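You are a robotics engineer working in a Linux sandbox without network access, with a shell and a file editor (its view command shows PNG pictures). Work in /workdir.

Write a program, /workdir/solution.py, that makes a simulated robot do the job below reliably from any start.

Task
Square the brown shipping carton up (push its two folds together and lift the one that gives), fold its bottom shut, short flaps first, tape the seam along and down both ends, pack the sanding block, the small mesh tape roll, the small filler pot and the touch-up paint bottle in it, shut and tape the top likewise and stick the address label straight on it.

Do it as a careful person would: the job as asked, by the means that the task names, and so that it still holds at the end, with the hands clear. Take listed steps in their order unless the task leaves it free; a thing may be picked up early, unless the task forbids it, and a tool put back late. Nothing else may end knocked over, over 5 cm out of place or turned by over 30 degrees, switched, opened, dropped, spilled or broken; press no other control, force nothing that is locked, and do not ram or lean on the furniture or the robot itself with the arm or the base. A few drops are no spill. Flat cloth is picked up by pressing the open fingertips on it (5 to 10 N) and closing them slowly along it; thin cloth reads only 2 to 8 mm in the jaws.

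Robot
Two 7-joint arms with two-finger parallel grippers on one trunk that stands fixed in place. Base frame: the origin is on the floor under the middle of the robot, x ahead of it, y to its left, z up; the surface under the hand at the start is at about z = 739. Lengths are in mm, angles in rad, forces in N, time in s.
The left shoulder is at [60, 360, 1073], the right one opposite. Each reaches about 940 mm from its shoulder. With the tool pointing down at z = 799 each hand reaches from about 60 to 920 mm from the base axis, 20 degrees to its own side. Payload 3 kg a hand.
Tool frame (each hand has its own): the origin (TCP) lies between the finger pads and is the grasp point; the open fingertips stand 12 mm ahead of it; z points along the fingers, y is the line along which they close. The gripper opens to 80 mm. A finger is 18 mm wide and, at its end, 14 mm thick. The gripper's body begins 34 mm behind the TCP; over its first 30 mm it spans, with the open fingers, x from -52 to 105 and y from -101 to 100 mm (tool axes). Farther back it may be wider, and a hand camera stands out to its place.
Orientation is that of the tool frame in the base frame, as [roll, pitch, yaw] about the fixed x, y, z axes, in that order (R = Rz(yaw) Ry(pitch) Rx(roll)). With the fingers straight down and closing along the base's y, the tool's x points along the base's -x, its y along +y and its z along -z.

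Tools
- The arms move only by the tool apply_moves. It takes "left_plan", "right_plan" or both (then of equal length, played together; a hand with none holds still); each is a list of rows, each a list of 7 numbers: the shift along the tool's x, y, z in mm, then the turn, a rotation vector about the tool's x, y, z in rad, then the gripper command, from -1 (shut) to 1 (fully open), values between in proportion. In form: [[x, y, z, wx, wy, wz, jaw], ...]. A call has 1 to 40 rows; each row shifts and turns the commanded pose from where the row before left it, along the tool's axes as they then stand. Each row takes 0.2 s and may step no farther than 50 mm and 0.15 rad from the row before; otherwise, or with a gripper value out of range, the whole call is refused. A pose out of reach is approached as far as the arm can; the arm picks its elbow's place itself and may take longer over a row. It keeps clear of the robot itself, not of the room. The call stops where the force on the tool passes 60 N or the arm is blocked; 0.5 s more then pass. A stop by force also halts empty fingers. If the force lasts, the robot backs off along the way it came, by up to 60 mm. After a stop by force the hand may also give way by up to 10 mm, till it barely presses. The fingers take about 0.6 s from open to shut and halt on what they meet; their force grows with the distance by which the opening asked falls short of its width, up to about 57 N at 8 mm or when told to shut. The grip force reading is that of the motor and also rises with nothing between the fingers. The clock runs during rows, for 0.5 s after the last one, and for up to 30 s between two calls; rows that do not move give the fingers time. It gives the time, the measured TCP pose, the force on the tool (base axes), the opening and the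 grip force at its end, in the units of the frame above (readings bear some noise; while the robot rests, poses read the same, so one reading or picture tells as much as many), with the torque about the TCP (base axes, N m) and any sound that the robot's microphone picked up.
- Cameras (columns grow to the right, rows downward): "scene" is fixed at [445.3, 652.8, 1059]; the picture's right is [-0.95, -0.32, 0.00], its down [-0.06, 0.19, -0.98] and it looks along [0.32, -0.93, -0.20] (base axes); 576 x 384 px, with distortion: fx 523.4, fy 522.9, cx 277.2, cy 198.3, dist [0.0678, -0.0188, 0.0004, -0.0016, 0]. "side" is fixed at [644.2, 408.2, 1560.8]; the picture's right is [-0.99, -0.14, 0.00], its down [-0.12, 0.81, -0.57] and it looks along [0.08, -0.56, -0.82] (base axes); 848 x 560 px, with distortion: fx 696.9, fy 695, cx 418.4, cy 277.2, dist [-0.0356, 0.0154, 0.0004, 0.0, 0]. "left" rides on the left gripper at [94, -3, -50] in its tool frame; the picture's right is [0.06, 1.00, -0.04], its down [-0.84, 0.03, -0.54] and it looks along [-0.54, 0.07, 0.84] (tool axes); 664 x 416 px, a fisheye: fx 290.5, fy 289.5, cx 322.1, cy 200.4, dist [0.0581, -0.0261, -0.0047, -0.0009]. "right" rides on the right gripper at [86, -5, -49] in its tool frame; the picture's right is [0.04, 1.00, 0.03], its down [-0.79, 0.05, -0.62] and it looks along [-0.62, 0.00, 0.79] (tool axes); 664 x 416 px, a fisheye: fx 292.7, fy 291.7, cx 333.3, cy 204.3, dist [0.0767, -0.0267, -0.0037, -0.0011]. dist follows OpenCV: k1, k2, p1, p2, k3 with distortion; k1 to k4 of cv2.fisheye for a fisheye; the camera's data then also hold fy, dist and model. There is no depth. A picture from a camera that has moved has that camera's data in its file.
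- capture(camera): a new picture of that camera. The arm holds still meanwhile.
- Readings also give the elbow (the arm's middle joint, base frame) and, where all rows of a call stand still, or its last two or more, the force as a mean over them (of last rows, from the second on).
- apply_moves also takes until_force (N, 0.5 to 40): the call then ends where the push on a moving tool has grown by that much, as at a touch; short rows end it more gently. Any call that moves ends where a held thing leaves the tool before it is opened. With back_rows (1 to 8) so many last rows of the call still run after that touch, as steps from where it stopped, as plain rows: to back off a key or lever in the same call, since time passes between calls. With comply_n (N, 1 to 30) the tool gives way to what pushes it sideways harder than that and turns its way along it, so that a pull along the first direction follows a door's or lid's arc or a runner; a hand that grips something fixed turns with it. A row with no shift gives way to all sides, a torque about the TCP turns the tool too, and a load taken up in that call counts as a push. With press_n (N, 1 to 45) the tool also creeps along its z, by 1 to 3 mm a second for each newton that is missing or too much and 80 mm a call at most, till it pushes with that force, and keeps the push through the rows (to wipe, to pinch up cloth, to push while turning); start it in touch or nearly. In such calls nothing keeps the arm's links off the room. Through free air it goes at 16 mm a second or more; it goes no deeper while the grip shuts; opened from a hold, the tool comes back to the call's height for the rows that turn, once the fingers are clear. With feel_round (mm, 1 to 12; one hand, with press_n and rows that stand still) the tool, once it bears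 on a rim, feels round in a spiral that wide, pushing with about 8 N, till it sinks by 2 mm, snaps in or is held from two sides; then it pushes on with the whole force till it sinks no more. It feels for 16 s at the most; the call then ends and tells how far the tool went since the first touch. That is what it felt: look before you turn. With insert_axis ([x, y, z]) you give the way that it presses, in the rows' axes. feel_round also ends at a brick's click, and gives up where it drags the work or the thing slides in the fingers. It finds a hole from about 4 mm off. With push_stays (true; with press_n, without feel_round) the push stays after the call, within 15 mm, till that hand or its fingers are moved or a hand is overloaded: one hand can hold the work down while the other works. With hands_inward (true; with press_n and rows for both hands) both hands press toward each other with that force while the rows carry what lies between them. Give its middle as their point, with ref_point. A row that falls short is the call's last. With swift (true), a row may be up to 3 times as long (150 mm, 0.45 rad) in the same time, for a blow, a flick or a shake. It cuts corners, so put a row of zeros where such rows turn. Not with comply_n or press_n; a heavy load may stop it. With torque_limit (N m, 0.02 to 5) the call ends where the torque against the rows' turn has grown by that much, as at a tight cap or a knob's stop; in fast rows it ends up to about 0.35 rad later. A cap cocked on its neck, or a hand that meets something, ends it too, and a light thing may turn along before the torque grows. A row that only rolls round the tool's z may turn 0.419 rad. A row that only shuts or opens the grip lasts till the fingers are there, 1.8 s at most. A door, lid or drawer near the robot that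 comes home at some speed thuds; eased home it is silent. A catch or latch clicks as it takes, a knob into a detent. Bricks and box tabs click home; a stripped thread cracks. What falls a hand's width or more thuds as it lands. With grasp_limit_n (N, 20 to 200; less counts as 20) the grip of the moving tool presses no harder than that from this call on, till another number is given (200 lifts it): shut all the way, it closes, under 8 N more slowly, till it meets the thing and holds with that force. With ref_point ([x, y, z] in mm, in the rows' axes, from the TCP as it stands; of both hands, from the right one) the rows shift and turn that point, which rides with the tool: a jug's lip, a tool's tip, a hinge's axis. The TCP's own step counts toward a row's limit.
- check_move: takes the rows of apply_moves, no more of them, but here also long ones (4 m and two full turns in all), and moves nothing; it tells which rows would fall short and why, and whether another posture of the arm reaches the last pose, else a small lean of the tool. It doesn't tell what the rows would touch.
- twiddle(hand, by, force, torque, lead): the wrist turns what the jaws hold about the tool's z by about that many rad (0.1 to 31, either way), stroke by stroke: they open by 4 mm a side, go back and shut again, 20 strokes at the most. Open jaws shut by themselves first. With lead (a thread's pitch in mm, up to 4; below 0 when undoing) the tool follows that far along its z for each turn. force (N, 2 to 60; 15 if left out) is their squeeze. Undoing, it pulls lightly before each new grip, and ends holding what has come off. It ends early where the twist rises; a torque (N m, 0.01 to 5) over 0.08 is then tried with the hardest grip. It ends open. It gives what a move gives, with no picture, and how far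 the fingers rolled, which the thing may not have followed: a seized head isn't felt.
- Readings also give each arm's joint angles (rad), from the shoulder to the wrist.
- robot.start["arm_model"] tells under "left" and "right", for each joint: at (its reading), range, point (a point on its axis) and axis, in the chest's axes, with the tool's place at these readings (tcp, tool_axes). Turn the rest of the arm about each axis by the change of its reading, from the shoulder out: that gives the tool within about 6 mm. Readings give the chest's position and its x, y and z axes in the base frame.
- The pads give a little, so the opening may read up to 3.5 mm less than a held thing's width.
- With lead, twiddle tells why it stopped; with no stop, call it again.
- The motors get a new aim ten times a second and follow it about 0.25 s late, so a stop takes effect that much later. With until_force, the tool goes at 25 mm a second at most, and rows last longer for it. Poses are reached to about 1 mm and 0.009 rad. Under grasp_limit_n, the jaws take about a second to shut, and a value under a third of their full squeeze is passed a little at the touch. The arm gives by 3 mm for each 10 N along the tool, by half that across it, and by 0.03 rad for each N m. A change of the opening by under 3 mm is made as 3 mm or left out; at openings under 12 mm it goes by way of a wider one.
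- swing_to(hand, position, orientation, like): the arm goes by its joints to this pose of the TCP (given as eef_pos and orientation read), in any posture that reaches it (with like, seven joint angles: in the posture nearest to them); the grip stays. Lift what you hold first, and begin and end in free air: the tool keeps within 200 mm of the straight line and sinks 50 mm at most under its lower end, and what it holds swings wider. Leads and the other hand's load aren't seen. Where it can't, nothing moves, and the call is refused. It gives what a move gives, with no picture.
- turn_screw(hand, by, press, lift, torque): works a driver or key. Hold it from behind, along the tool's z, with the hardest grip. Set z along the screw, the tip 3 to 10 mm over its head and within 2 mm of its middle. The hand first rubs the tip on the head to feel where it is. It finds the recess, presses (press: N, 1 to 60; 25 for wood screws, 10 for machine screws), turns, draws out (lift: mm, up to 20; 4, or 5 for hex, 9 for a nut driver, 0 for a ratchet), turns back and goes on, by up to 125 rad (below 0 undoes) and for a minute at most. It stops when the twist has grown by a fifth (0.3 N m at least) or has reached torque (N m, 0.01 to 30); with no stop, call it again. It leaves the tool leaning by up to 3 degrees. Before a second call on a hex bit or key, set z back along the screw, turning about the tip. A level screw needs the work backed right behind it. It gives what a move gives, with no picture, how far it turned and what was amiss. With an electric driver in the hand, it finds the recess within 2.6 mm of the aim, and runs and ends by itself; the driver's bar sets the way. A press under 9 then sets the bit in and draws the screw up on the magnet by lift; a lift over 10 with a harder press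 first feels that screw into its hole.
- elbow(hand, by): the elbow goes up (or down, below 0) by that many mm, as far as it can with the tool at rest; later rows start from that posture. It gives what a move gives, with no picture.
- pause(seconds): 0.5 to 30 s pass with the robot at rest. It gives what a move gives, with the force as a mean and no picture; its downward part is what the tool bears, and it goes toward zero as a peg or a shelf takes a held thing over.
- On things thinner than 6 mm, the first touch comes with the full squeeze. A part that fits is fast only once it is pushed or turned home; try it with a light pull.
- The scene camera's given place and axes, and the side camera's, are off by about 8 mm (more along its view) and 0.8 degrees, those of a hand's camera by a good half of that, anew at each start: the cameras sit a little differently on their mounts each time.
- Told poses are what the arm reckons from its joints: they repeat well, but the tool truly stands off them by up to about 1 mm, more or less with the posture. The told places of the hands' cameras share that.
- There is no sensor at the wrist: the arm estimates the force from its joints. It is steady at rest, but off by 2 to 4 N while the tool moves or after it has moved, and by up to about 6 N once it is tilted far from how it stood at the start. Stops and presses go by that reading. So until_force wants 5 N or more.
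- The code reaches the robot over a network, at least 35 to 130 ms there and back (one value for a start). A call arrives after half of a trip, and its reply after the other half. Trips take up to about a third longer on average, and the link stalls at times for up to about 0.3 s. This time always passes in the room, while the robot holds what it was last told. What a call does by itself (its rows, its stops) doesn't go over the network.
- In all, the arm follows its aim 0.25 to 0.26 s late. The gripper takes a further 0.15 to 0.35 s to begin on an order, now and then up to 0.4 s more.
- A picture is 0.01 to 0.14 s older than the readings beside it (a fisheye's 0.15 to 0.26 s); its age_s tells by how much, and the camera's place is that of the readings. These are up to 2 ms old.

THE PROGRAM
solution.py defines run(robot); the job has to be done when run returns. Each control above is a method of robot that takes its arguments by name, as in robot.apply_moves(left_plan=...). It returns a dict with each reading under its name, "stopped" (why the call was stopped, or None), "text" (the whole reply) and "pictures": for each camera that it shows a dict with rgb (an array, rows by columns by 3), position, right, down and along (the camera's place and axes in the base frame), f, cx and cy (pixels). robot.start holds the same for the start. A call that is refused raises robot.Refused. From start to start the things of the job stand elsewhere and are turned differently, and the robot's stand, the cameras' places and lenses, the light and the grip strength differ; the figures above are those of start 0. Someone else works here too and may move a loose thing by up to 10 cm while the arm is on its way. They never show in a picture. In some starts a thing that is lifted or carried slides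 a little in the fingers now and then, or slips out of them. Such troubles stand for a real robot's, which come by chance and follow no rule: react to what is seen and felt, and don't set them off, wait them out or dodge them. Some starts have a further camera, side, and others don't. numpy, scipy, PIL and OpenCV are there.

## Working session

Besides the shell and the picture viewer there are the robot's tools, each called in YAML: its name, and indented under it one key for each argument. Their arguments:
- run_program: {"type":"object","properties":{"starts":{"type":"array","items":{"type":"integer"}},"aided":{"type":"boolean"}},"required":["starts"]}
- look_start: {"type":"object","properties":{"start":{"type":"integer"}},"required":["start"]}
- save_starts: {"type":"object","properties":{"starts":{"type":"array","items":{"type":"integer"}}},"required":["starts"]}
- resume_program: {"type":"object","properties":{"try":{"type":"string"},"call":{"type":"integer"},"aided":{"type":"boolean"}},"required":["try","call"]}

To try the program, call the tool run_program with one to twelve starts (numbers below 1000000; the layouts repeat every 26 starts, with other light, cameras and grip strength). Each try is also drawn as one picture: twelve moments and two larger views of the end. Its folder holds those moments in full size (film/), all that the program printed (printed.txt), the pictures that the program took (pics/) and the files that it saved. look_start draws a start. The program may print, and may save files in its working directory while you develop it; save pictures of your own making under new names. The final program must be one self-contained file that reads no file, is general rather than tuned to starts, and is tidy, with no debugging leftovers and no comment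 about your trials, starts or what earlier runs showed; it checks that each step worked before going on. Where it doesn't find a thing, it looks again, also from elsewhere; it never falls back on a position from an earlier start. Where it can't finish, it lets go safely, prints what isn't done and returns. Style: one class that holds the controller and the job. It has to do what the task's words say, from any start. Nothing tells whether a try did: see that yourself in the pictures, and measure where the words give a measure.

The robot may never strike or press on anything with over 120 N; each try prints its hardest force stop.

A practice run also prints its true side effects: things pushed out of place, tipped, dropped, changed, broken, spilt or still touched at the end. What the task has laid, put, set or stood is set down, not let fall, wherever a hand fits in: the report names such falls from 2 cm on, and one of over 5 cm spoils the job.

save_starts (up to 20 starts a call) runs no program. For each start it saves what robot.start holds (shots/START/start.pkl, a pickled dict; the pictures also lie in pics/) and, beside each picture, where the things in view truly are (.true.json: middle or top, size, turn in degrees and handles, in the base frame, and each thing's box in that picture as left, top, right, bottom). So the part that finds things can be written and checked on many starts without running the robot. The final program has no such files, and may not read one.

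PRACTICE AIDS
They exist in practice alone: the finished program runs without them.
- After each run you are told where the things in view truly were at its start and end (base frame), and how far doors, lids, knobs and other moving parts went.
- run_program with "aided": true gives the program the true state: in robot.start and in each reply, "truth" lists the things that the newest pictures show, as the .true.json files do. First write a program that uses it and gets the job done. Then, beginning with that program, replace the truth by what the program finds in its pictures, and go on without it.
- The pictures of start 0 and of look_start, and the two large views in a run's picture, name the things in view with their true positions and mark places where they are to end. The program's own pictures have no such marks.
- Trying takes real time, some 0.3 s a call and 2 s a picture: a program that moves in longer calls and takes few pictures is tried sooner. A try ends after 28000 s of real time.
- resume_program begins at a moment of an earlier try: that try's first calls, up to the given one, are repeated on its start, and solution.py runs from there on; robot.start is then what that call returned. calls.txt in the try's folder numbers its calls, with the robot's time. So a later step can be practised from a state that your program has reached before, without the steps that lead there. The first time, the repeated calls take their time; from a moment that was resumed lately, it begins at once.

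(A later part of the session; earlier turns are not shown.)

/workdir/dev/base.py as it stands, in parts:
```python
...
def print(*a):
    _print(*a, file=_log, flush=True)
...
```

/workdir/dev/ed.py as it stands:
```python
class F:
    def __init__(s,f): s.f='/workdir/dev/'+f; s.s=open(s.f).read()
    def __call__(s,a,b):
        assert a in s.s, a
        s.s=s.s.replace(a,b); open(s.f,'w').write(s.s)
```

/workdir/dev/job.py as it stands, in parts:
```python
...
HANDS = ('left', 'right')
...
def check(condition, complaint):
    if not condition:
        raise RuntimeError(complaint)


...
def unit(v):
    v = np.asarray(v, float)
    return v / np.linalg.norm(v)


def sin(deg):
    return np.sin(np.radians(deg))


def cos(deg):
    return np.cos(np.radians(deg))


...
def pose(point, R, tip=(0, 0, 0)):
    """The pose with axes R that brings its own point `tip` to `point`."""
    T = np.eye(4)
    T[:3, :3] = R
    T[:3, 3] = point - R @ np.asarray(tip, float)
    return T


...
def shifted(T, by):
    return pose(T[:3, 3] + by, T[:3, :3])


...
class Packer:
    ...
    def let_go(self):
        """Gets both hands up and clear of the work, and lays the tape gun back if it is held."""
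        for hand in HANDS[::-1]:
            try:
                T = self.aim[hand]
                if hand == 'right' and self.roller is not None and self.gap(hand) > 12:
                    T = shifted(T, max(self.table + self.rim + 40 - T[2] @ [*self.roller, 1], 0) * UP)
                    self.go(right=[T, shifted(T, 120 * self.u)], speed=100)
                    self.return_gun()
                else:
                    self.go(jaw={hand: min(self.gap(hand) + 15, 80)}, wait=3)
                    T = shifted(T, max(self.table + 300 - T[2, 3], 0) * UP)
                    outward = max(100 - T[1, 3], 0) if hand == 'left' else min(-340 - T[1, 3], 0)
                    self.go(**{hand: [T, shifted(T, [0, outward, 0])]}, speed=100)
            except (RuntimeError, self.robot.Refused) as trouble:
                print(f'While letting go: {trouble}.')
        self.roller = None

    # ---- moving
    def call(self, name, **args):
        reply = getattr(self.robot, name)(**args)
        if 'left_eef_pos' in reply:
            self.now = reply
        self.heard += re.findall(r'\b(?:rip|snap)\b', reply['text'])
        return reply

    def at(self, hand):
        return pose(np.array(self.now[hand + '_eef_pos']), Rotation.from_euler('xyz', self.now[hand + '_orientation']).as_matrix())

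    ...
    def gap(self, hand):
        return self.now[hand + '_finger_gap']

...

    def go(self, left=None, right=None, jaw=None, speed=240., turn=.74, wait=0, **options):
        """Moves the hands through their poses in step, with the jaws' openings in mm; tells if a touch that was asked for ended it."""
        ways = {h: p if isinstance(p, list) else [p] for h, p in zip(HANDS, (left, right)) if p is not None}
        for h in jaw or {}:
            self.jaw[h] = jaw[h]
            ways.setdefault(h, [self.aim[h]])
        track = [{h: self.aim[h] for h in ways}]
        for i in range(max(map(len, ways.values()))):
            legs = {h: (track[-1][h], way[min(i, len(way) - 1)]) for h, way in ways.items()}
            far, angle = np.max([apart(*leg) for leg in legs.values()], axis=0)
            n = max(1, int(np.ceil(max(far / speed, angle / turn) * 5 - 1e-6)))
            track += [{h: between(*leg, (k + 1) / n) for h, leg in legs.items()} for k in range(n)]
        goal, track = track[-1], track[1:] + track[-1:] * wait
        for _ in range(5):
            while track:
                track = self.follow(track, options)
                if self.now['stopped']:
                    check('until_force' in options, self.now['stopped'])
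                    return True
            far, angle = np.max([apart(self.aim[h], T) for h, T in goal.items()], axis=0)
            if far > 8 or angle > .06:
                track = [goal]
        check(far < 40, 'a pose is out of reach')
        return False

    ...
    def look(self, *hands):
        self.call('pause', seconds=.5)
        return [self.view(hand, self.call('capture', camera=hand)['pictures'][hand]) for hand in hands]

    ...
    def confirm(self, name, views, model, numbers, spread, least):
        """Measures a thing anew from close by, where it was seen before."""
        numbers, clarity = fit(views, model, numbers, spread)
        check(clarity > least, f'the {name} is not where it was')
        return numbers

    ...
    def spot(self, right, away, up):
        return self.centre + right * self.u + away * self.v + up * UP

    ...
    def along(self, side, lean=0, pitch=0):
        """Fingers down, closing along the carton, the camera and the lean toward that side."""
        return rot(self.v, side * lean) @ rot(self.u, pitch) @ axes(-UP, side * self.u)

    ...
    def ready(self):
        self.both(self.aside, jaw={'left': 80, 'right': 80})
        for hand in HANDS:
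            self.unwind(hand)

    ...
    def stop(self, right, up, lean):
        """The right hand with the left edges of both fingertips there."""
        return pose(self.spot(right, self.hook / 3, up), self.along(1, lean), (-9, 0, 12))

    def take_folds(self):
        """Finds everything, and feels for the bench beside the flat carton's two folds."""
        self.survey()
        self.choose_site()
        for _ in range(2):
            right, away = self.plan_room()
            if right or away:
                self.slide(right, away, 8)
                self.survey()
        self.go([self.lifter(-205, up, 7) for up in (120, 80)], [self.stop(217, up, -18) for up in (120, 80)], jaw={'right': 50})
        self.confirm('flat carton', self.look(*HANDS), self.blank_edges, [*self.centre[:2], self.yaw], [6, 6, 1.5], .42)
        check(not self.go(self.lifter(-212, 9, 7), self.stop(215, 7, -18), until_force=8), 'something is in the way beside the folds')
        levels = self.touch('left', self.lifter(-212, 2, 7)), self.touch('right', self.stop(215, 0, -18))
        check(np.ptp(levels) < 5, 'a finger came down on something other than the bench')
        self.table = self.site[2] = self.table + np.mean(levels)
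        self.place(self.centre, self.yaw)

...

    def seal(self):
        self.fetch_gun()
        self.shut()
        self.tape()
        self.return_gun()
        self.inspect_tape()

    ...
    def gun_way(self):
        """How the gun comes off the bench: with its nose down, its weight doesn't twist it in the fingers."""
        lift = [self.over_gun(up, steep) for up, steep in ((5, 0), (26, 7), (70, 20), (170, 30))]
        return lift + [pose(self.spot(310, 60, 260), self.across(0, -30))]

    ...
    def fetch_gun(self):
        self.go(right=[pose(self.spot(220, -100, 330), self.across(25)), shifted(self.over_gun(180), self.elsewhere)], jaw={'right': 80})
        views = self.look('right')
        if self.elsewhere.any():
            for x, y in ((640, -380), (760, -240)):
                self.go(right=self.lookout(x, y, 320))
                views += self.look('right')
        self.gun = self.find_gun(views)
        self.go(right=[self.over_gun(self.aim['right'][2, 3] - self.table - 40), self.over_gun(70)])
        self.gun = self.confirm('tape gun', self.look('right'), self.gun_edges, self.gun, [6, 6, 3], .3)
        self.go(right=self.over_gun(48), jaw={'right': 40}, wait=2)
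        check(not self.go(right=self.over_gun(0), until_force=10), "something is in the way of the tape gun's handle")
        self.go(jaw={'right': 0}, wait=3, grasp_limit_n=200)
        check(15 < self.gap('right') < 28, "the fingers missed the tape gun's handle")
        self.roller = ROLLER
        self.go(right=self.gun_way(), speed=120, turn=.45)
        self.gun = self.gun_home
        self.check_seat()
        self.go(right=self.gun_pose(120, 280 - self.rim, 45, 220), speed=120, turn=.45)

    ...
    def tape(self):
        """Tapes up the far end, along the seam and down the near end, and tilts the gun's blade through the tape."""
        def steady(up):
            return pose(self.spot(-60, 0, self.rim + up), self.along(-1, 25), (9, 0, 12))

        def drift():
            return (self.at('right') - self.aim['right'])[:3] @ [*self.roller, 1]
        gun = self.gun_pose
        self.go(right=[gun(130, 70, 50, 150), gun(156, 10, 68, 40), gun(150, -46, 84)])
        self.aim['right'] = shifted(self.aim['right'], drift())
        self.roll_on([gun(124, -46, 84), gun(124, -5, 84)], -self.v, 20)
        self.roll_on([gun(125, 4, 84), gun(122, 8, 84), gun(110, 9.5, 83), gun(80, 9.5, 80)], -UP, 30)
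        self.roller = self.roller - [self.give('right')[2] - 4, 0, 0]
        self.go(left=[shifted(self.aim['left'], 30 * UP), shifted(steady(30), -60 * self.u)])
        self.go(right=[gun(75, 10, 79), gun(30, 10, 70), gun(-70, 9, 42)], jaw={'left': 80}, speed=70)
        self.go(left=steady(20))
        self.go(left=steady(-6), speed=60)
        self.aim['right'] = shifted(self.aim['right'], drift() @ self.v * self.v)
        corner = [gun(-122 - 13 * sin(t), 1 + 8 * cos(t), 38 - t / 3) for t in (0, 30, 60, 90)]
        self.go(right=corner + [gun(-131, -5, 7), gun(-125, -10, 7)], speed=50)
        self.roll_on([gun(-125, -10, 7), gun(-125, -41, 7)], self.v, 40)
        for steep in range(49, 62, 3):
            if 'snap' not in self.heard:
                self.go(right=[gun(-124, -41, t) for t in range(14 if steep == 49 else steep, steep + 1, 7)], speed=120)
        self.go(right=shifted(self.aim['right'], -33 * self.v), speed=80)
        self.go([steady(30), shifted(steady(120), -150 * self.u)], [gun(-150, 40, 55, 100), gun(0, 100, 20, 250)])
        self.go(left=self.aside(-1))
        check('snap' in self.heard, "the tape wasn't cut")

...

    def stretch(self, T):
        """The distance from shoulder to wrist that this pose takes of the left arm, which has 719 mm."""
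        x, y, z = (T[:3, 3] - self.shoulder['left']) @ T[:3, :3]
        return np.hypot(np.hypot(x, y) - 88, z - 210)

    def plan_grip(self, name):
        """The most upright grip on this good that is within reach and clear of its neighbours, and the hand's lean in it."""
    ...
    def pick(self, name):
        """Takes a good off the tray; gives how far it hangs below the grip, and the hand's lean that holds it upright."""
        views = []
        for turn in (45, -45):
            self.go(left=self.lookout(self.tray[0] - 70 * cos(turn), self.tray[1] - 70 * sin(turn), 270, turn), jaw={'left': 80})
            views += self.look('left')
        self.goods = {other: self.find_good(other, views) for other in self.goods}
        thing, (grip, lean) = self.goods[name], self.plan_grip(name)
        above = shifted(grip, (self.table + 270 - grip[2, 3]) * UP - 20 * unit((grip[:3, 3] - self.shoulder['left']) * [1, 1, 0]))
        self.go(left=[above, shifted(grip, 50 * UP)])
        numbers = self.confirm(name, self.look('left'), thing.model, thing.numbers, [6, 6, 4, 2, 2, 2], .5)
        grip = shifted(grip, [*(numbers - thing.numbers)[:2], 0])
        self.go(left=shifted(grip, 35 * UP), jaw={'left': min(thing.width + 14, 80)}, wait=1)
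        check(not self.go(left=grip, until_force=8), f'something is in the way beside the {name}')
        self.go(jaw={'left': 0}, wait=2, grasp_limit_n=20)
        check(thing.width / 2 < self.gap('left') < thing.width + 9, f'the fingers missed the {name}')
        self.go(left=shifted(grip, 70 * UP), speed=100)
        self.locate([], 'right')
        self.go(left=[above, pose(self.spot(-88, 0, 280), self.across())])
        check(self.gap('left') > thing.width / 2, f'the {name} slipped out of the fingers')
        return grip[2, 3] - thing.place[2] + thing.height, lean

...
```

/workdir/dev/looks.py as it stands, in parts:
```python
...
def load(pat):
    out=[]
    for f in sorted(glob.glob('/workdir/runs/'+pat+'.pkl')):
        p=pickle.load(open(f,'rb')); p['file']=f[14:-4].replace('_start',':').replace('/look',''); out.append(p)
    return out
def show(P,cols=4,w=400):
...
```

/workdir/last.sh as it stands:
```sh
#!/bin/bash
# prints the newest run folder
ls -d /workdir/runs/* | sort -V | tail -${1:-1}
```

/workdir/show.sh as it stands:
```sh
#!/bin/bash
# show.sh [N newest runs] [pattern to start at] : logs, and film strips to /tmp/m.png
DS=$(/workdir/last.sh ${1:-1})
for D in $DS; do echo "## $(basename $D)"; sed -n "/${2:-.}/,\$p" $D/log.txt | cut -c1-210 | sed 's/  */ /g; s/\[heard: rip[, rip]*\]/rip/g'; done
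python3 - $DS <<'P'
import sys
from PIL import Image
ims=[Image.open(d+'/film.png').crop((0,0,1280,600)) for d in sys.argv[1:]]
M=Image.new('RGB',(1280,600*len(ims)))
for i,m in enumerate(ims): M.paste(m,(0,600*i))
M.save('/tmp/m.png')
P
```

```bash
cd /workdir && cat > brief.sh <<'E'
#!/bin/bash
# brief.sh N : short report of the newest N runs
for D in $(/workdir/last.sh ${1:-1}); do echo "## $(basename $D) $(grep '^==' $D/log.txt | tail -1)"; grep -E "ODD|STOP|LET GO|TROUBLE|Error|thud|would meet" $D/log.txt | awk '!(/ODD short/ && seen[$3 $4]++)' | cut -c1-${2:-160} | sed 's/  */ /g' | head -16; done; /workdir/show.sh ${1:-1} NOTHING >/dev/null
E
sed -n '/== seal2/,$p' runs/081_start63/log.txt | grep -v "ODD short" | sed -n '8,75p' | cut -c1-190 | sed 's/  */ /g'
```

```text
526 fetch_gun:848 L 1,-2,0 R 3,0,2 | c=-1,0,53 y0 th88 gripr 22/41 
528 fetch_gun:851 L 0,-3,1 R 2,1,-2 | c=-1,0,53 y0 th88 gun -42,18,0 roller 343,207,172 gripr 22/42 
532 fetch_gun:854 L 0,-2,0 R 1,0,-3 | c=-1,0,53 y0 th88 gun -41,18,0 roller 218,116,281 gripr 22/41 
534 shut:867 L 1,0,1 R 0,-1,-3 | w=-88,-3,53 y0 th88 gun -41,18,0 roller 218,116,281 
 see carton shut ('left',) w=-88,-3,53 y0 th88 gun q0.76
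538 shut:869 L 1,0,1 R -1,2,-5 | c=-1,0,53 y0 th88 gun -41,18,1 roller 217,116,280 
540 shut:871 L 0,-2,3 R 0,2,-5 | c=-1,0,53 y0 th88 t:89,89,52,47 gun -41,18,1 roller 217,115,281 
542 shut:871 L 1,-1,4 R 0,2,-5 | c=-1,0,53 y0 th88 t:89,89,56,54 gun -41,18,1 roller 217,115,281 
544 shut:871 L 0,0,6 R 0,2,-5 | c=-1,0,53 y0 th88 t:89,89,63,62 gun -41,18,1 roller 217,115,281 
546 shut:871 L 0,-1,6 R 0,2,-5 | c=-1,0,53 y0 th88 t:89,89,71,70 gun -41,18,0 roller 217,115,281 
548 shut:871 L 2,-2,15 R -1,2,-5 | c=-1,0,53 y0 th88 t:90,90,90,90 gun -41,17,0 roller 217,115,281 
 see carton shut ('right',) c=1,1,53 y0 th88 gun -41 q1.15
554 tape:895 L 1,-4,16 R 2,2,-4 | c=1,1,53 y0 th88 gun -41,17,1 roller -3,148,58 
556 roll_on:882 L 0,-2,15 R 0,9,-5 | c=1,1,53 y0 th88 gun -41,19,1 roller 1,131,98 [heard: rip, snap, rip, rip]
558 roll_on:882 L 2,-2,15 R 1,11,2 | c=1,1,53 y0 th88 gun -39,26,1 roller 2,91,116 [heard: rip]
560 tape:900 L 2,-1,1 R 2,9,3 | w=-86,-3,53 y0 th88 gun -39,26,1 roller 2,90,117 
562 tape:901 L 0,-1,0 R 1,3,4 | w=-88,-37,53 y-1 th88 gun -42,22,1 roller 0,-70,113 pot -34,-38,30 t0 bottle 19,-15,39 t7 roll 34,-96,30 t0 block -37,-41,75 t14 [heard: rip, rip, rip]
564 tape:902 L 1,-2,1 R 0,3,3 | c=-1,-36,53 y-1 th88 gun -42,21,1 roller 0,-70,112 
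566 tape:903 L -3,-6,20 R 1,3,3 | c=-1,-36,53 y-1 th88 gun -41,21,0 roller -1,-71,113 
568 tape:906 L -3,-7,20 R 1,1,7 | c=-1,-36,53 y-1 th88 gun -42,21,0 roller -1,-125,98 [heard: rip, rip, rip]
570 roll_on:882 L -4,-7,20 R 1,2,9 | w=-88,-37,53 y-1 th88 gun -41,28,1 roller -2,-125,69 
572 roll_on:880 L -2,-6,19 R 1,3,-4 | c=-1,-36,53 y-1 th88 gun -45,24,1 roller -1,-149,91 [heard: rip]
574 roll_on:882 L -3,-7,20 R 2,1,8 | w=-88,-37,53 y-1 th88 gun -44,28,0 roller -1,-120,72 [heard: rip]
576 tape:910 L -3,-6,19 R 2,-2,13 | c=-1,-36,53 y-1 th88 gun -40,36,1 roller -2,-114,73 MISS right -2,-1,4 0.07 q [-0.9 0.1 1.2 2.7 2. 1.3 -0.5]
 right joints allow a turn about the tool's z of: [2.618, -3.142] heard: rip [heard: rip]
578 tape:910 L -3,-5,18 R 1,-1,14 | c=-1,-36,53 y-1 th88 gun -40,37,1 roller -2,-113,73 MISS right -1,-1,5 0.08 q [-0.9 0.1 1.2 2.7 2. 1.3 -0.5]
 right joints allow a turn about the tool's z of: [2.618, -3.142] 
580 tape:910 L -3,-5,18 R 1,-2,17 | c=-1,-36,53 y-1 th88 gun -40,38,1 roller -3,-111,74 MISS right -2,-1,5 0.09 q [-0.9 0.1 1.2 2.7 2. 1.3 -0.4]
 right joints allow a turn about the tool's z of: [2.443, -3.316] heard: rip [heard: rip]
582 tape:910 L -2,-4,18 R 2,-2,20 | c=-1,-36,53 y-1 th88 gun -38,38,1 roller -2,-111,73 MISS right -2,-1,5 0.09 q [-0.9 0.1 1.2 2.7 2. 1.3 -0.3]
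 right joints allow a turn about the tool's z of: [2.443, -3.316] 
584 tape:910 L -2,-4,18 R 2,-2,22 | c=-1,-36,53 y-1 th88 gun -37,39,1 roller -3,-110,73 MISS right -2,-1,6 0.09 q [-0.9 0.2 1.2 2.7 1.9 1.3 -0.3]
 right joints allow a turn about the tool's z of: [2.269, -3.316] 
586 tape:911 L -2,-5,18 R 2,1,18 | c=-1,-36,53 y-1 th88 gun -37,39,1 roller -2,-141,73 MISS right -2,1,5 0.09 q [-0.9 -0. 1.2 2.8 2. 1.4 -0.3]
 right joints allow a turn about the tool's z of: [2.269, -3.316] heard: rip [heard: rip]
588 tape:912 L 2,-2,-1 R 0,0,-3 | c=-1,-36,53 y-1 th88 gun -48,18,1 roller 251,-3,199 [heard: rip, snap]
590 tape:913 L 2,0,0 R 1,1,-3 | c=-1,-36,53 y-1 th88 gun -48,17,1 roller 249,-2,202 
592 return_gun:857 L 0,-1,0 R 3,1,-3 | c=-1,-36,53 y-1 th88 gun -49,18,0 roller 528,215,33 
594 return_gun:859 L 1,-1,-1 R 1,1,1 | c=-1,-36,53 y-1 th88 
596 return_gun:860 L 1,-1,-1 R 1,0,3 | c=-1,-36,53 y-1 th88 
598 return_gun:861 L 0,-1,-1 R 1,2,1 | w=-88,-37,53 y-1 th88 
600 inspect_tape:919 L 2,-1,1 R 1,1,0 | c=-1,-36,53 y-1 th88 
 see carton inspect_tape ('left', 'right') c=-2,0,53 y0 th88 q0.78
605 inspect_tape:921 L 1,-1,0 R 0,1,2 | c=-2,0,53 y0 th88 
 ODD leg -124 -0.01 -0.00 0.23
 leg 124 1.23 1.20 1.24
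LET GO some of the tape is missing
607 let_go:292 L 1,-1,0 R 0,1,2 | c=-2,0,53 y0 th88 
609 let_go:295 L 0,0,0 R 2,-1,3 | c=-2,0,53 y0 th88 
611 let_go:292 L 0,0,0 R 2,-1,3 | c=-2,0,53 y0 th88 
613 let_go:295 L 1,-1,-2 R 2,-1,3 | c=-2,0,53 y0 th88 
615 fetch_gun:837 L 1,0,1 R 2,-1,2 | c=-2,0,53 y0 th88 
619 fetch_gun:841 L 2,-2,0 R 3,-1,2 | c=-2,0,53 y0 th88 
623 fetch_gun:841 L 2,0,0 R 3,-1,1 | c=-2,0,53 y0 th88 
 see find tape gun [-0.7 1.8 0.2] q0.98 s0.40
627 fetch_gun:844 L 1,0,1 R 4,2,2 | c=-2,0,53 y0 th88 
 see confirm tape gun [-2.1 3.6 0.8] q0.57 
631 fetch_gun:846 L 0,0,1 R 3,0,2 | c=-2,0,53 y0 th88 
633 fetch_gun:847 L 0,0,0 R 2,2,2 | c=-2,0,53 y0 th88 
635 fetch_gun:848 L 0,1,0 R 2,2,2 | c=-2,0,53 y0 th88 gripr 22/42 
637 fetch_gun:851 L 0,-1,1 R 3,0,-2 | c=-2,0,53 y0 th88 gun -38,18,-1 roller 346,209,171 gripr 22/41 
641 fetch_gun:854 L 1,0,0 R 2,0,-3 | c=-2,0,53 y0 th88 gun -38,18,0 roller 221,119,280 gripr 22/42 
643 shut:867 L 1,-1,1 R 2,0,-3 | c=-2,0,53 y0 th88 gun -38,18,1 roller 220,119,280 
 see carton shut ('left',) c=-1,1,53 y0 th88 gun -3 q0.84
647 shut:869 L 1,0,0 R 0,1,-4 | c=-1,1,53 y0 th88 gun -38,17,1 roller 221,121,280 
649 shut:871 L 1,-2,1 R 0,1,-3 | c=-1,1,53 y0 th88 gun -39,17,1 roller 221,120,280 
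651 shut:871 L 0,-1,0 R 1,1,-4 | c=-1,1,53 y0 th88 gun -39,17,1 roller 221,120,280 
653 shut:871 L 0,-1,1 R 1,1,-4 | c=-1,1,53 y0 th88 gun -39,17,1 roller 221,120,280 
```

```bash
cd /workdir && cat > dev/tapes.py <<'E'
import sys,glob,re
for f in sorted(sum((glob.glob('/workdir/runs/%s/log.txt'%p) for p in sys.argv[1:]),[])):
    row=[]
    for l in open(f):
        m=re.match(r'\d+ (tape|roll_on):\d+ L (\S+) R (\S+) \| (?:c=(\S+)|w=(\S+))?',l)
        if m:
            h=re.search(r'\[heard: (.*?)\]',l); h=''.join(x[0] for x in h[1].split(', ')).replace('s','S') if h else ''
            g=re.search(r'gun (\S+) roller (\S+)',l)
            row.append((m[1],m[3].split(',',1)[1],(m[4] or m[5] or '0,?').split(',')[1],h,g and g[1],m[2].split(',')[2]))
        elif row and 'return_gun' in l:
            print(f.split('/')[-2].replace('_start','/'),row[0][4],' '.join('%s%s'%(r[1],r[3]) for r in row[1:-2]),'| v',' '.join(dict.fromkeys(r[2] for r in row)),'|',row[-1][4]); row=[]
E
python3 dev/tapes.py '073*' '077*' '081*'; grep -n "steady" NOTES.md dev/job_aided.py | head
```

```text
073/53 -33,17,2 1,-6rr -3,2rr -4,5 -3,-2rrrr -3,-2 -3,-3 -15,-4rr -13,-3r -9,-6S -2,-7 | v 0 1 4 3 2 | -34,16,1
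073/53 -32,17,0 2,-6rrr -2,2rr -5,2 -3,-4rrrr -3,-3 -4,-2 -15,-4rr -13,-4r -5,-6SrSrS -4,-7 | v 1 -3 -1 4 | -33,17,0
073/54 -31,17,0 5,-2rr 2,5rr 0,7 1,4rrr -1,5 0,5 -8,-1rr -7,0r -5,-2S 0,-2 | v -2 -3 5 4 3 | -30,17,0
073/54 -33,18,0 6,-4rr 1,5rr -1,7 1,2rrrr 1,2 1,2 -11,-1rr -8,-1r -6,-3S 0,-3 | v 0 -1 -2 -4 2 | -33,17,1
073/57 -31,18,1 3,-8rr 0,1rr -2,1 0,0rrr 0,0 0,1 -13,-3rr -12,-4r -8,-8S -2,-6 | v -1 1 | -31,17,0
073/57 -33,17,0 4,-8rrr -1,4rr -1,5 0,-1rrrr 0,-3 -1,-3 -18,-4rr -14,-3r -9,-6SrSrS -2,-5 | v 0 -3 | -33,17,0
073/59 -32,17,0 7,-6rr 0,7rr 0,6 2,4rrrr 1,5 1,5 -10,-1rr -9,0r -7,-4S 0,-4 | v -1 -2 2 3 1 | -32,17,0
073/59 -30,17,0 7,-3rr 1,0rr 0,2 2,6rrrr 0,5 1,5 -11,0rr -10,-2r -8,-3S 1,-2 | v 1 -1 -3 2 3 | -29,16,0
073/61 -35,18,0 2,-5rrr -4,8rr -5,8 -3,4rrr -2,2 -1,2 -10,-2rr -11,-2r -9,-5S -3,-6 | v 2 1 4 3 | -36,17,0
073/61 -37,18,-1 3,-5rrr -1,11r -3,11r -4,1rrrr -5,2 -5,2 -12,-2rr -12,-2r -9,-5S -2,-5 | v 2 1 -2 0 4 | -37,17,0
073/62 -34,17,1 11,-4rr 4,5rr 4,5 3,4rrr 3,4 3,4 -6,-1rr -5,-4r -3,-2S 4,-4 | v -1 -2 4 3 | -33,17,1
077/13 -29,17,0 7,-4rr 1,4rr 0,5 1,2rrr 1,2 1,2 -7,-4rr -8,-2r -4,-5S -1,-5 | v 1 0 3 4 | -30,17,1
077/13 -31,18,0 8,-3rr 4,3rr 3,4 0,2rrrr 1,1 0,1 -10,-4rr -8,-5r -6,-3S 0,-4 | v 1 0 -3 3 | -31,17,1
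077/16 -34,18,0 6,-4rr 1,7rr 1,6r -1,4rrr -2,3 -3,3 -10,-4rr -10,-4r -5,-6S 1,-3 | v -1 -2 2 3 | -33,16,0
077/16 -37,17,0 8,-5rrr 2,14rr 1,15 -1,2rrrr 0,1 1,1r -10,-2rr -9,-3r -6,-5S -1,-5 | v 0 -1 -5 -3 -2 1 | -38,16,0
081/39 -36,17,1 7,-11rr 3,6rr 2,5 1,-2rrrr 1,-2 1,-2 -9,-8rr -9,-8r -7,-10S 1,-9 | v -2 -3 3 2 1 | -36,17,1
081/39 -36,17,2 7,-11rrr 3,6rr 0,7 2,-3rrrr 1,-2 1,-1 -10,-9rr -7,-7r -6,-8S 1,-7 | v 2 0 -3 -1 | -37,18,2
081/41 -31,17,-2 4,-4rr -3,4rr -1,3 -1,5rrr -2,5 -3,5 -14,-2rr -11,-3r -8,-6S -3,-3 | v -2 4 3 | -31,18,-2
081/41 -28,18,-1 3,0rrr -2,-3 -5,-3 -1,3r -3,5 -2,2rrrr -3,1 -3,1 -13,-2rr -12,-2r -10,-7S -2,-4 | v 0 -1 -4 2 3 | -29,18,-1
081/42 -33,18,1 7,-2rrr 2,8rr 1,8 2,6rrr 2,7 2,7 -11,2rr -10,1r -7,-1S 1,1 | v 0 1 2 | -33,17,0
081/42 -35,17,1 7,0rr 2,10rr 1,10 1,7rrrr 1,8 1,8 -11,2rr -10,2r -7,0S 1,0 | v 0 -1 -4 -2 2 | -35,17,1
081/43 -34,16,2 7,-1rrr 4,11rr 2,13 3,6rrrr 2,7 3,7 -8,-1rr -7,-1r -4,0S 1,0 | v 1 3 2 | -34,17,2
081/43 -35,17,2 5,-4rr 2,11rr 1,12 1,5rrrr 0,6 1,6 -12,-1rr -10,0r -8,0S 3,-1 | v 0 -3 -1 -2 2 | -35,17,2
081/44 -35,18,0 4,-2rr 1,11rr 0,10 1,5rrr 0,6 0,5 -9,0rr -10,-1r -5,-2S 2,-2 | v -1 2 | -34,17,0
081/44 -38,17,-2 5,-3rSrSrSrr 5,8r 3,12 -2,5rrr 0,4 -1,3 -19,1rrr -14,0r -9,-1SrS -1,0 | v 0 1 -4 -2 3 | -38,17,-2
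081/63 -37,17,1 8,-5rrr 3,10r 2,10 3,3rrrr 2,4 2,4 -8,-2rr -9,-1r -6,-1S 2,-6 | v 0 3 2 | -38,18,1
081/63 -41,17,1 9,-5rSrr 11,2r 9,3 3,4rrr 3,3 3,3 1,7rrr 2,9 3,-4r 1,8r -2,13 -1,14 -2,17 -2,20 -2,22 1,18 | v 1 -3 -37 -36 | -48,17,1
dev/job_aided.py:377:        def steady(up):
dev/job_aided.py:384:        self.go(left=[shifted(self.aim['left'], 20 * UP), shifted(steady(20), -60 * self.u)])
dev/job_aided.py:386:        self.go(left=steady(20))
dev/job_aided.py:387:        self.go(left=steady(-5), speed=60)
dev/job_aided.py:395:        self.go([steady(30), shifted(steady(120), -150 * self.u)], [self.gun_pose(-150, rim + 40, 55, 100), self.gun_pose(0, rim + 100, 20, 250)])
```

```bash
cd /workdir && cat > /tmp/g.py <<'E'
import sys,glob,re,pickle,numpy as np
rows=[]
for f in sorted(glob.glob('/workdir/runs/0[78][0-9]*/log.txt')):
    try: d=pickle.load(open(f.replace('log.txt','after_take_folds.pkl'),'rb'))
    except Exception: continue
    y=np.radians(d['gun'][2]); nose=np.array([np.cos(y),np.sin(y)]); last={}; o=[]
    for l in open(f):
        m=re.search(r'(find|confirm) tape gun \[(.*?)\]',l)
        if m: last[m[1]]=np.array(m[2].split(),float)[:2]@nose
        m=re.search(r'fetch_gun.* gun (-?\d+),',l)
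        if m and 'confirm' in last: rows.append((last['find'],last['confirm'],int(m[1]))); o.append('%.0f/%.0f/%d'%rows[-1]); last={}
    print(f.split('/')[-2][9:],*o,end=' | ')
r=np.array(rows); print(); print(r.mean(0),r.std(0),r.min(0),r.max(0),(r[:,2]-r[:,1]).mean(),(r[:,2]-r[:,1]).std())
E
python3 /tmp/g.py
```

```text
12 1/0/-34 | 27 1/1/-34 -1/1/-31 | 31 0/-0/-33 1/1/-32 -0/1/-31 -1/-1/-32 | 33 1/1/-44 0/0/-33 | 12 -0/-0/-33 -0/-1/-32 | 31 1/2/-32 1/2/-30 | 33 0/-1/-35 0/-1/-36 | 52 0/2/-31 1/1/-32 | 54 1/2/-31 1/1/-31 | 55 -1/-1/-34 -1/-0/-32 | 56 1/0/-32 0/0/-31 | 58 -0/1/-33 0/1/-32 | 60 -2/-3/-35 -1/-2/-36 | 61 0/-0/-34 0/0/-31 1/1/-32 -0/0/-32 1/-0/-33 | 62 -2/-1/-34 | 53 0/1/-33 -0/-0/-32 | 54 1/3/-31 1/3/-32 | 57 1/3/-31 0/3/-33 | 59 1/1/-33 -0/2/-29 | 61 -1/-1/-35 -2/-2/-38 | 62 -0/0/-33 -0/-0/-40 | 13 1/3/-30 1/4/-30 1/4/-31 | 16 0/-0/-33 1/1/-37 | 14 0/-1/-34 | 39 -1/-3/-36 -1/-3/-37 | 41 3/4/-30 3/5/-27 | 42 0/0/-32 1/1/-34 | 43 -2/-0/-33 -2/0/-36 | 44 -0/-1/-34 -1/-1/-37 | 63 -1/-4/-37 -1/-4/-42 -2/-4/-38 | 
[  0.09935663   0.32265022 -33.375     ] [1.00920321 1.87965214 2.939494  ] [ -1.95361581  -4.13643211 -44.        ] [  2.70423381   4.90402746 -27.        ] -33.697650221713204 2.152763884410458
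```

```bash
cd /workdir && for f in runs/07[237]*/log.txt runs/081*/log.txt; do echo -n "$(basename $(dirname $f) | cut -c10-): "; grep -E "fetch_gun.*roller 2[12]" $f | sed -E 's/.*gun (-?[0-9]+),.*roller ([0-9,]+).*/\1 \2/' | tr '\n' ';'; echo -n " | "; done; echo; grep -n "R [-0-9,]* |.*(right hand)" runs/081_start63/log.txt | cut -c1-150 | head -5; grep -n "swing" runs/081_start63/log.txt | cut -c1-60 | head
```

```text
52: -31 221,119,281;-32 220,121,280; | 54: -31 221,119,279;-31 221,120,280; | 55: -34 221,119,280;-32 221,120,280; | 56: -32 220,121,281;-31 219,120,279; | 58: -33 220,118,280;-32 220,120,279; | 60: -35 220,120,280;-36 221,119,279; | 61: -34 220,120,280;-31 220,122,281;-32 220,122,282;-32 220,121,281;-33 219,118,280; | 62: -34 220,120,280; | 53: -33 220,120,280;-32 219,119,279; | 54: -31 220,119,279;-32 220,118,280; | 57: -31 220,119,280;-33 220,117,278; | 59: -33 221,122,279;-29 220,121,280; | 61: -35 220,119,279;-38 221,116,279; | 62: -33 220,119,280;-40 222,117,279; | 13: -29 219,121,281;-30 221,118,281; | 16: -34 220,120,279;-37 218,117,279; | 39: -36 218,121,280;-36 219,118,281; | 41: -30 219,120,280;-28 220,121,280; | 42: -32 220,120,280;-35 219,117,280; | 43: -33 219,120,280;-36 221,117,281; | 44: -35 219,120,280;-38 220,116,278; | 63: -37 220,120,280;-41 218,116,281;-38 221,119,280; | 
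54:93 touch:379 L 2,-2,-1 R 2,1,2 | c=0,1,7 y0 tilt0 th2  4 (right hand): the force on the tool changed by as much as  
93:156 swing L 0,-1,-1 R 3,-1,2 | c=1,0,137 y5 th85   
153:273 swing L 1,-1,0 R 2,1,2 | c=-1,0,137 y0 th88   
```

```bash
cd /workdir && grep -B7 -A14 "LET GO something" runs/081_start63/log.txt | cut -c1-150 | sed 's/  */ /g' | grep -v let_go; python3 - <<'E'
import glob,pickle,sys,numpy as np
sys.path.insert(0,'dev'); import job
seen={}
for f in sorted(glob.glob('/workdir/runs/0[78]*/after_take_folds.pkl')):
    d=pickle.load(open(f,'rb')); n=int(f.split('start')[1].split('/')[0])%26
    seen[n]='%d: site %d,%d gun %d,%d,%d'%(n,*d['site'][:2],*d['gun'])
print(' | '.join(seen[k] for k in sorted(seen)))
E
sed -n '/== seal2/,$p' runs/081_start63/log.txt | grep -v "ODD short" | sed -n '77,90p' | cut -c1-170 | sed 's/  */ /g'
```

```text
429 pick:973 L 1,-2,0 R 2,0,1 | c=0,-1,53 y0 th88 
433 pick:973 L 1,-1,0 R 3,0,1 | c=0,-1,53 y0 th88 
 see good block [-0.9 -0.6] q0.15/0.38 s0.35/0.18
437 pick:978 L 0,0,1 R 2,0,1 | c=0,-1,53 y0 th88 
 see confirm block [-0.4 -0.8 -0.8] q0.91 
441 pick:981 L 0,-2,1 R 2,0,1 | c=0,-1,53 y0 th88 
443 pick:982 L 0,1,2 R 2,0,1 | c=0,-1,53 y0 th88 1 (left hand): the force on the tool changed by as much as w 
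LET GO something is in the way beside the block
453 pick:973 L 0,1,0 R 2,1,1 | c=0,-1,53 y0 th88 
457 pick:973 L 2,0,1 R 2,1,1 | c=0,-1,53 y0 th88 
 see good block [-1.2 0.1] q0.10/0.49 s0.35/0.18
461 pick:978 L 1,0,0 R 1,0,0 | c=0,-1,53 y0 th88 
 see confirm block [-0.7 0.1 -0.5] q0.94 
465 pick:981 L 1,-1,2 R 1,0,1 | c=0,-1,53 y0 th88 
467 pick:982 L 0,-1,2 R 1,0,1 | c=0,-1,53 y0 th88 
469 pick:983 L 0,-1,1 R 1,0,1 | c=0,-1,53 y0 th88 gripl 46/18 
471 pick:985 L 0,-1,0 R 1,1,0 | c=0,-1,53 y0 th88 block -220,22,88 t0 gripl 46/18 
 see carton pick ('right',) c=0,0,53 y0 th88 q0.61
0: site 622,-150 gun 689,-596,-56 | 1: site 607,-175 gun 586,-602,65 | 2: site 643,-124 gun 742,-547,-18 | 3: site 644,-120 gun 722,-434,-16 | 4: site 640,-127 gun 799,-513,25 | 5: site 642,-122 gun 748,-472,-31 | 6: site 647,-118 gun 771,-567,-24 | 7: site 643,-122 gun 806,-405,60 | 8: site 646,-119 gun 736,-478,-37 | 9: site 640,-126 gun 706,-491,44 | 10: site 643,-122 gun 757,-371,13 | 11: site 633,-135 gun 670,-588,-31 | 12: site 648,-103 gun 794,-366,40 | 13: site 644,-123 gun 805,-425,-15 | 14: site 642,-123 gun 728,-626,-52 | 15: site 642,-125 gun 842,-508,0 | 16: site 644,-115 gun 768,-375,-6 | 17: site 648,-118 gun 804,-390,-12 | 18: site 645,-119 gun 780,-534,-28
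657 shut:871 L -2,-6,17 R 1,1,-4 | c=-1,1,53 y0 th88 gun -38,18,0 roller 220,120,280 
 see carton shut ('right',) c=1,0,53 y0 th88 gun -38 q1.14
663 tape:895 L -3,-6,17 R 2,2,-4 | c=1,0,53 y0 th88 gun -37,17,1 roller 1,151,58 
665 roll_on:882 L -3,-6,17 R 2,7,-4 | c=1,0,53 y0 th88 gun -37,18,1 roller 0,132,98 [heard: rip, rip, rip]
667 roll_on:882 L -2,-6,17 R 0,11,5 | c=1,0,53 y0 th88 gun -36,24,1 roller 1,93,116 [heard: rip]
669 tape:900 L 2,-2,0 R 1,8,7 | c=2,0,53 y0 th88 gun -36,24,0 roller 0,92,117 
671 tape:901 L 2,-2,-1 R 0,1,3 | c=2,0,53 y0 th88 gun -39,20,1 roller -2,-70,111 [heard: rip, rip, rip]
673 tape:902 L 0,-2,0 R -1,1,2 | c=2,0,53 y0 th88 gun -38,21,1 roller -2,-71,111 
675 tape:903 L 0,-7,18 R -1,1,1 | w=-86,-3,53 y0 th88 gun -38,21,1 roller -2,-71,111 
677 tape:906 L 0,-7,18 R 0,1,7 | w=-86,-3,53 y0 th88 gun -39,22,1 roller -2,-123,97 [heard: rip, rip]
679 roll_on:882 L 0,-7,18 R 1,2,11 | w=-86,-3,53 y0 th88 gun -37,27,0 roller -3,-123,69 
681 roll_on:880 L 1,-6,17 R 2,1,-3 | w=-86,-3,53 y0 th88 gun -40,16,1 roller -3,-149,86 [heard: rip]
683 roll_on:882 L -1,3,17 R 2,-12,-1 | w=-87,0,53 y0 th88 gun -41,14,1 roller -4,-132,50 pot -33,1,30 t0 bottle 19,27,39 t7 roll 37,-54,30 t0 block -37,-2,75 t14 [hear
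685 tape:911 L -1,3,18 R 2,3,-2 | w=-87,0,53 y0 th88 gun -41,14,1 roller -2,-154,60 
```

```bash
cd /workdir/dev && cat > /tmp/e.py <<'E'
from ed import F; rep=F('job.py')
rep('''        self.call('pause', seconds=.5)
''','''        """Takes pictures with these hands, which stand in free air; so their aims are set to where they truly are."""
        self.call('pause', seconds=.5)
        self.aim.update({hand: self.at(hand) for hand in hands})
''')
rep("self.gun = self.confirm('tape gun'","self.confirm('tape gun'")
rep('''    def seal(self):
''','''    def seal(self):
        check(self.roller is None, 'the tape gun could not be laid back')
        self.ready()
''')
rep('''        for hand in HANDS[::-1]:
            try:
                T = self.aim[hand]
                if hand == 'right' and self.roller is not None and self.gap(hand) > 12:''','''        if self.gap('right') < 12:
            self.roller = None
        for hand in HANDS[::-1]:
            try:
                T = self.aim[hand]
                if hand == 'right' and self.roller is not None:''')
rep('''                print(f'While letting go: {trouble}.')
        self.roller = None
''','''                print(f'While letting go: {trouble}.')
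''')
rep('''        return lift + [pose(''','''        back = unit([*(self.shoulder['right'][:2] - self.gun[:2]), 0])
        return [shifted(T, max(self.stretch(T, 'right') - 700, 0) * back) for T in lift] + [pose(''')
rep('''    def stretch(self, T):
        """The distance from shoulder to wrist that this pose takes of the left arm, which has 719 mm."""
        x, y, z = (T[:3, 3] - self.shoulder['left']) @ T[:3, :3]
        return np.hypot(np.hypot(x, y) - 88, z - 210)

''','')
rep('''    def go(self, left=None''','''    def stretch(self, T, hand='left'):
        """The distance from shoulder to wrist that this pose takes of the arm, which has 719 mm."""
        x, y, z = (T[:3, 3] - self.shoulder[hand]) @ T[:3, :3]
        return np.hypot(np.hypot(x, y) - 88, z - 210)

    def go(self, left=None''')
rep("self.spot(-60, 0, self.rim + up), self.along(-1, 25)","self.spot(-62, 0, self.rim + up), self.along(-1, 38)")
rep('''[gun(125, 4, 84), gun(122, 8, 84), gun(110, 9.5, 83), gun(80, 9.5, 80)]''','''[gun(125, 4, 84), gun(123, 15, 84), gun(116, 15, 84), gun(111, 9.5, 83), gun(80, 9.5, 80)]''')
rep('''shifted(steady(30), -60 * self.u)])
        self.go(right=[gun(75, 10, 79), gun(30, 10, 70), gun(-70, 9, 42)], jaw={'left': 80}, speed=70)
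        self.go(left=steady(20))
        self.go(left=steady(-6), speed=60)
''','''shifted(steady(40), -20 * self.u)])
        self.go(left=[steady(20), steady(-6)], jaw={'left': 80}, speed=40)
        self.go(right=[gun(75, 10, 79), gun(30, 10, 70), gun(-70, 9, 42)], speed=70)
''')
rep('''        corner = [gun(-122 - 13 * sin(t), 1 + 8 * cos(t), 38 - t / 3) for t in (0, 30, 60, 90)]
        self.go(right=corner + [gun(-131, -5, 7), gun(-125, -10, 7)], speed=50)
''','''        corner = [gun(-122 - 22 * sin(t), 1 + 8 * cos(t), 38 - t / 3) for t in (0, 30, 60, 90)]
        self.go(right=corner + [gun(-136, -7, 7), gun(-125, -10, 7)], speed=50)
''')
rep("self.go(left=grip, until_force=8)","self.go(left=grip, until_force=10)")
rep("self.stop(215, 7, -18), until_force=8)","self.stop(215, 7, -18), until_force=9)")
E
PYTHONPATH=. python3 /tmp/e.py && cd .. && ./mk.py 81:63 seal2 label
```

```text
resume 081_start63 call 512
```

resume_program:
  try: "081_start63"
  call: 512
  aided: true

```text
start 63: the program ran to its end; ended at 880 s after 139 calls; force stops 0; side effects: none; picture: runs/082_start63/film.png
truly, at the start (base frame, mm): brown shipping carton middle [745.0, -183.0, 748.0], turned -131.0 degrees; sanding block middle [701.0, 80.0, 764.0], turned 71.0 degrees; brown shipping carton inside top [711.0, -154.0, 835.0], turned -131.0 degrees; small mesh tape roll middle [849.0, 84.0, 775.0], turned 29.0 degrees; small filler pot middle [739.0, 137.0, 778.0], turned -75.0 degrees; touch-up paint bottle middle [822.0, 8.0, 785.0], turned 43.0 degrees; address label middle [867.0, -390.0, 821.0], turned -104.0 degrees; brown shipping carton right bottom flap middle [542.0, -279.0, 751.0], turned to -0.0 degrees (shut 90.0, open 0.0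); brown shipping carton back bottom flap middle [563.0, -250.0, 758.0], turned to 0.0 degrees (shut 90.0, open 0.0); brown shipping carton back wall middle [633.0, -311.0, 758.0], turned to 178.0 degrees (shut 90.0, open 0.0); brown shipping carton back top flap middle [704.0, -373.0, 758.0], turned to 0.0 degrees (shut 90.0, open 0.0); brown shipping carton front bottom flap middle [674.0, -121.0, 748.0], turned to 0.0 degrees (shut 90.0, open 0.0); brown shipping carton left bottom flap middle [700.0, -97.0, 755.0], turned to 0.0 degrees (shut 90.0, open 0.0); touch-up goods board middle [777.0, 78.0, 752.0], turned -122.0 degrees; brown shipping carton left wall middle [768.0, -157.0, 755.0], turned to 2.0 degrees (shut 90.0, open 0.0); red tape gun middle [634.0, -577.0, 775.0], turned -32.0 degrees
truly, at the end (base frame, mm): brown shipping carton middle [650.0, -47.0, 799.0], turned -13.0 degrees; sanding block middle [637.0, -95.0, 821.0], turned 167.0 degrees; brown shipping carton inside top [632.0, -132.0, 754.0], turned -13.0 degrees; small mesh tape roll middle [569.0, -154.0, 776.0], turned -11.0 degrees; small filler pot middle [639.0, -99.0, 776.0], turned 95.0 degrees; touch-up paint bottle middle [652.0, -156.0, 785.0], turned 25.0 degrees; address label middle [627.0, -176.0, 851.0], turned -103.0 degrees; brown shipping carton back top flap middle [628.0, -176.0, 849.0], turned to 90.2 degrees (shut 90.0, open 0.0); brown shipping carton left top flap middle [558.0, -114.0, 845.0], turned to 90.0 degrees (shut 90.0, open 0.0); brown shipping carton front top flap middle [641.0, -89.0, 849.0], turned to 90.2 degrees (shut 90.0, open 0.0); brown shipping carton right top flap middle [711.0, -151.0, 845.0], turned to 90.0 degrees (shut 90.0, open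 0.0); brown shipping carton back wall middle [619.0, -218.0, 799.0], turned to 92.2 degrees (shut 90.0, open 0.0); brown shipping carton left wall middle [516.0, -106.0, 799.0], turned to 87.8 degrees (shut 90.0, open 0.0); brown shipping carton left bottom flap middle [558.0, -114.0, 752.0], turned to 89.7 degrees (shut 90.0, open 0.0); brown shipping carton back bottom flap middle [628.0, -176.0, 748.0], turned to 90.0 degrees (shut 90.0, open 0.0); brown shipping carton right wall middle [754.0, -159.0, 799.0], turned to 87.8 degrees (shut 90.0, open 0.0)
truly, parts that move: brown shipping carton right bottom flap turns from 90 (shut) to 0 (open) degrees: -0 at the start, -0 to 92.4 on the way, 89.7 at the end; brown shipping carton back bottom flap turns from 90 (shut) to 0 (open) degrees: 0 at the start, -0.1 to 90.3 on the way, 90 at the end; brown shipping carton back wall turns from 90 (shut) to 0 (open) degrees: 178 at the start, 89.3 to 178 on the way, 92.2 at the end; brown shipping carton back top flap turns from 90 (shut) to 0 (open) degrees: 0 at the start, 0 to 90.3 on the way, 90.2 at the end; brown shipping carton front bottom flap turns from 90 (shut) to 0 (open) degrees: 0 at the start, -4 to 90.3 on the way, 90 at the end; brown shipping carton left bottom flap turns from 90 (shut) to 0 (open) degrees: 0 at the start, 0 to 96.4 on the way, 89.7 at the end; brown shipping carton left wall turns from 90 (shut) to 0 (open) degrees: 2 at the start, 2 to 90.7 on the way, 87.8 at the end; brown shipping carton front top flap turns from 90 (shut) to 0 (open) degrees: 0 at the start, -0.3 to 90.3 on the way, 90.2 at the end
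The label sits 1 mm from the middle of the flap, turned by 0.0 degrees.
```

```bash
cd /workdir && cp dev/job.py solution.py; D=$(./last.sh 1); grep -E "tape:|roll_on|leg|ODD|fetch_gun.*roller" $D/log.txt | cut -c1-170 | sed 's/  */ /g' | head -40
```

```text
 ODD confirm tape gun [-2.8 3.9 0.9] q0.58 
532 fetch_gun:862 L 0,0,-1 R 2,-1,-2 | c=-1,0,53 y0 th88 gun -35,18,-1 roller 344,212,172 gripr 22/41 
536 fetch_gun:865 L 0,0,1 R -1,3,-4 | w=-88,-3,53 y0 th88 gun -35,17,1 roller 220,120,279 gripr 22/41 
558 tape:906 L 0,-3,15 R 1,3,-4 | c=1,0,53 y0 th88 gun -34,17,0 roller -2,152,58 
560 roll_on:893 L -1,-4,16 R 2,8,-5 | c=1,0,53 y0 th88 gun -34,18,1 roller 2,132,98 [heard: rip, rip]
562 roll_on:893 L -1,-3,15 R 2,3,7 | c=1,0,53 y0 th88 gun -35,17,1 roller 1,81,118 [heard: rip, rip]
564 tape:911 L 1,-1,1 R 3,1,8 | c=1,0,53 y0 th88 gun -35,17,1 roller 1,80,117 
566 tape:912 L -1,-8,17 R 1,2,7 | w=-86,-4,53 y0 th88 gun -35,17,0 roller 1,80,117 
568 tape:913 L -1,-8,17 R 2,2,6 | w=-86,-4,53 y0 th88 gun -35,17,1 roller 3,-69,115 [heard: rip, rip, rip, rip]
570 tape:916 L 0,0,15 R 3,-13,-2 | w=-85,-1,53 y0 th88 gun -36,17,0 roller 0,-134,87 pot -33,-1,30 t0 bottle 20,24,39 t7 roll 37,-57,30 t0 block -35,-4,75 t14 [heard: 
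572 roll_on:893 L 1,0,15 R 4,-11,-1 | w=-85,-1,53 y0 th88 gun -36,17,0 roller 0,-134,57 [heard: rip]
574 tape:920 L 0,-1,16 R 3,-5,-6 | w=-85,-1,53 y0 th88 gun -35,17,0 roller 3,-132,58 [heard: snap]
576 tape:921 L 1,0,15 R 1,4,-3 | w=-85,-1,53 y0 th88 gun -35,17,0 roller 3,-160,60 
578 tape:922 L 2,-2,0 R 0,1,-2 | c=1,3,53 y0 th88 gun -36,17,0 roller 251,-2,202 
580 tape:923 L 0,1,0 R 0,2,-2 | c=2,3,53 y0 th88 gun -36,17,0 roller 251,-2,202 
590 inspect_tape:929 L 1,1,0 R 2,1,2 | c=2,3,53 y0 th88 
595 inspect_tape:931 L 1,0,1 R 0,1,2 | c=-1,0,53 y0 th88 
 leg -124 0.39 0.37 0.37
 leg 124 1.18 1.11 1.11
```

```bash
cd /workdir; ./mk.py - take_folds label
```

```text
(no output)
```

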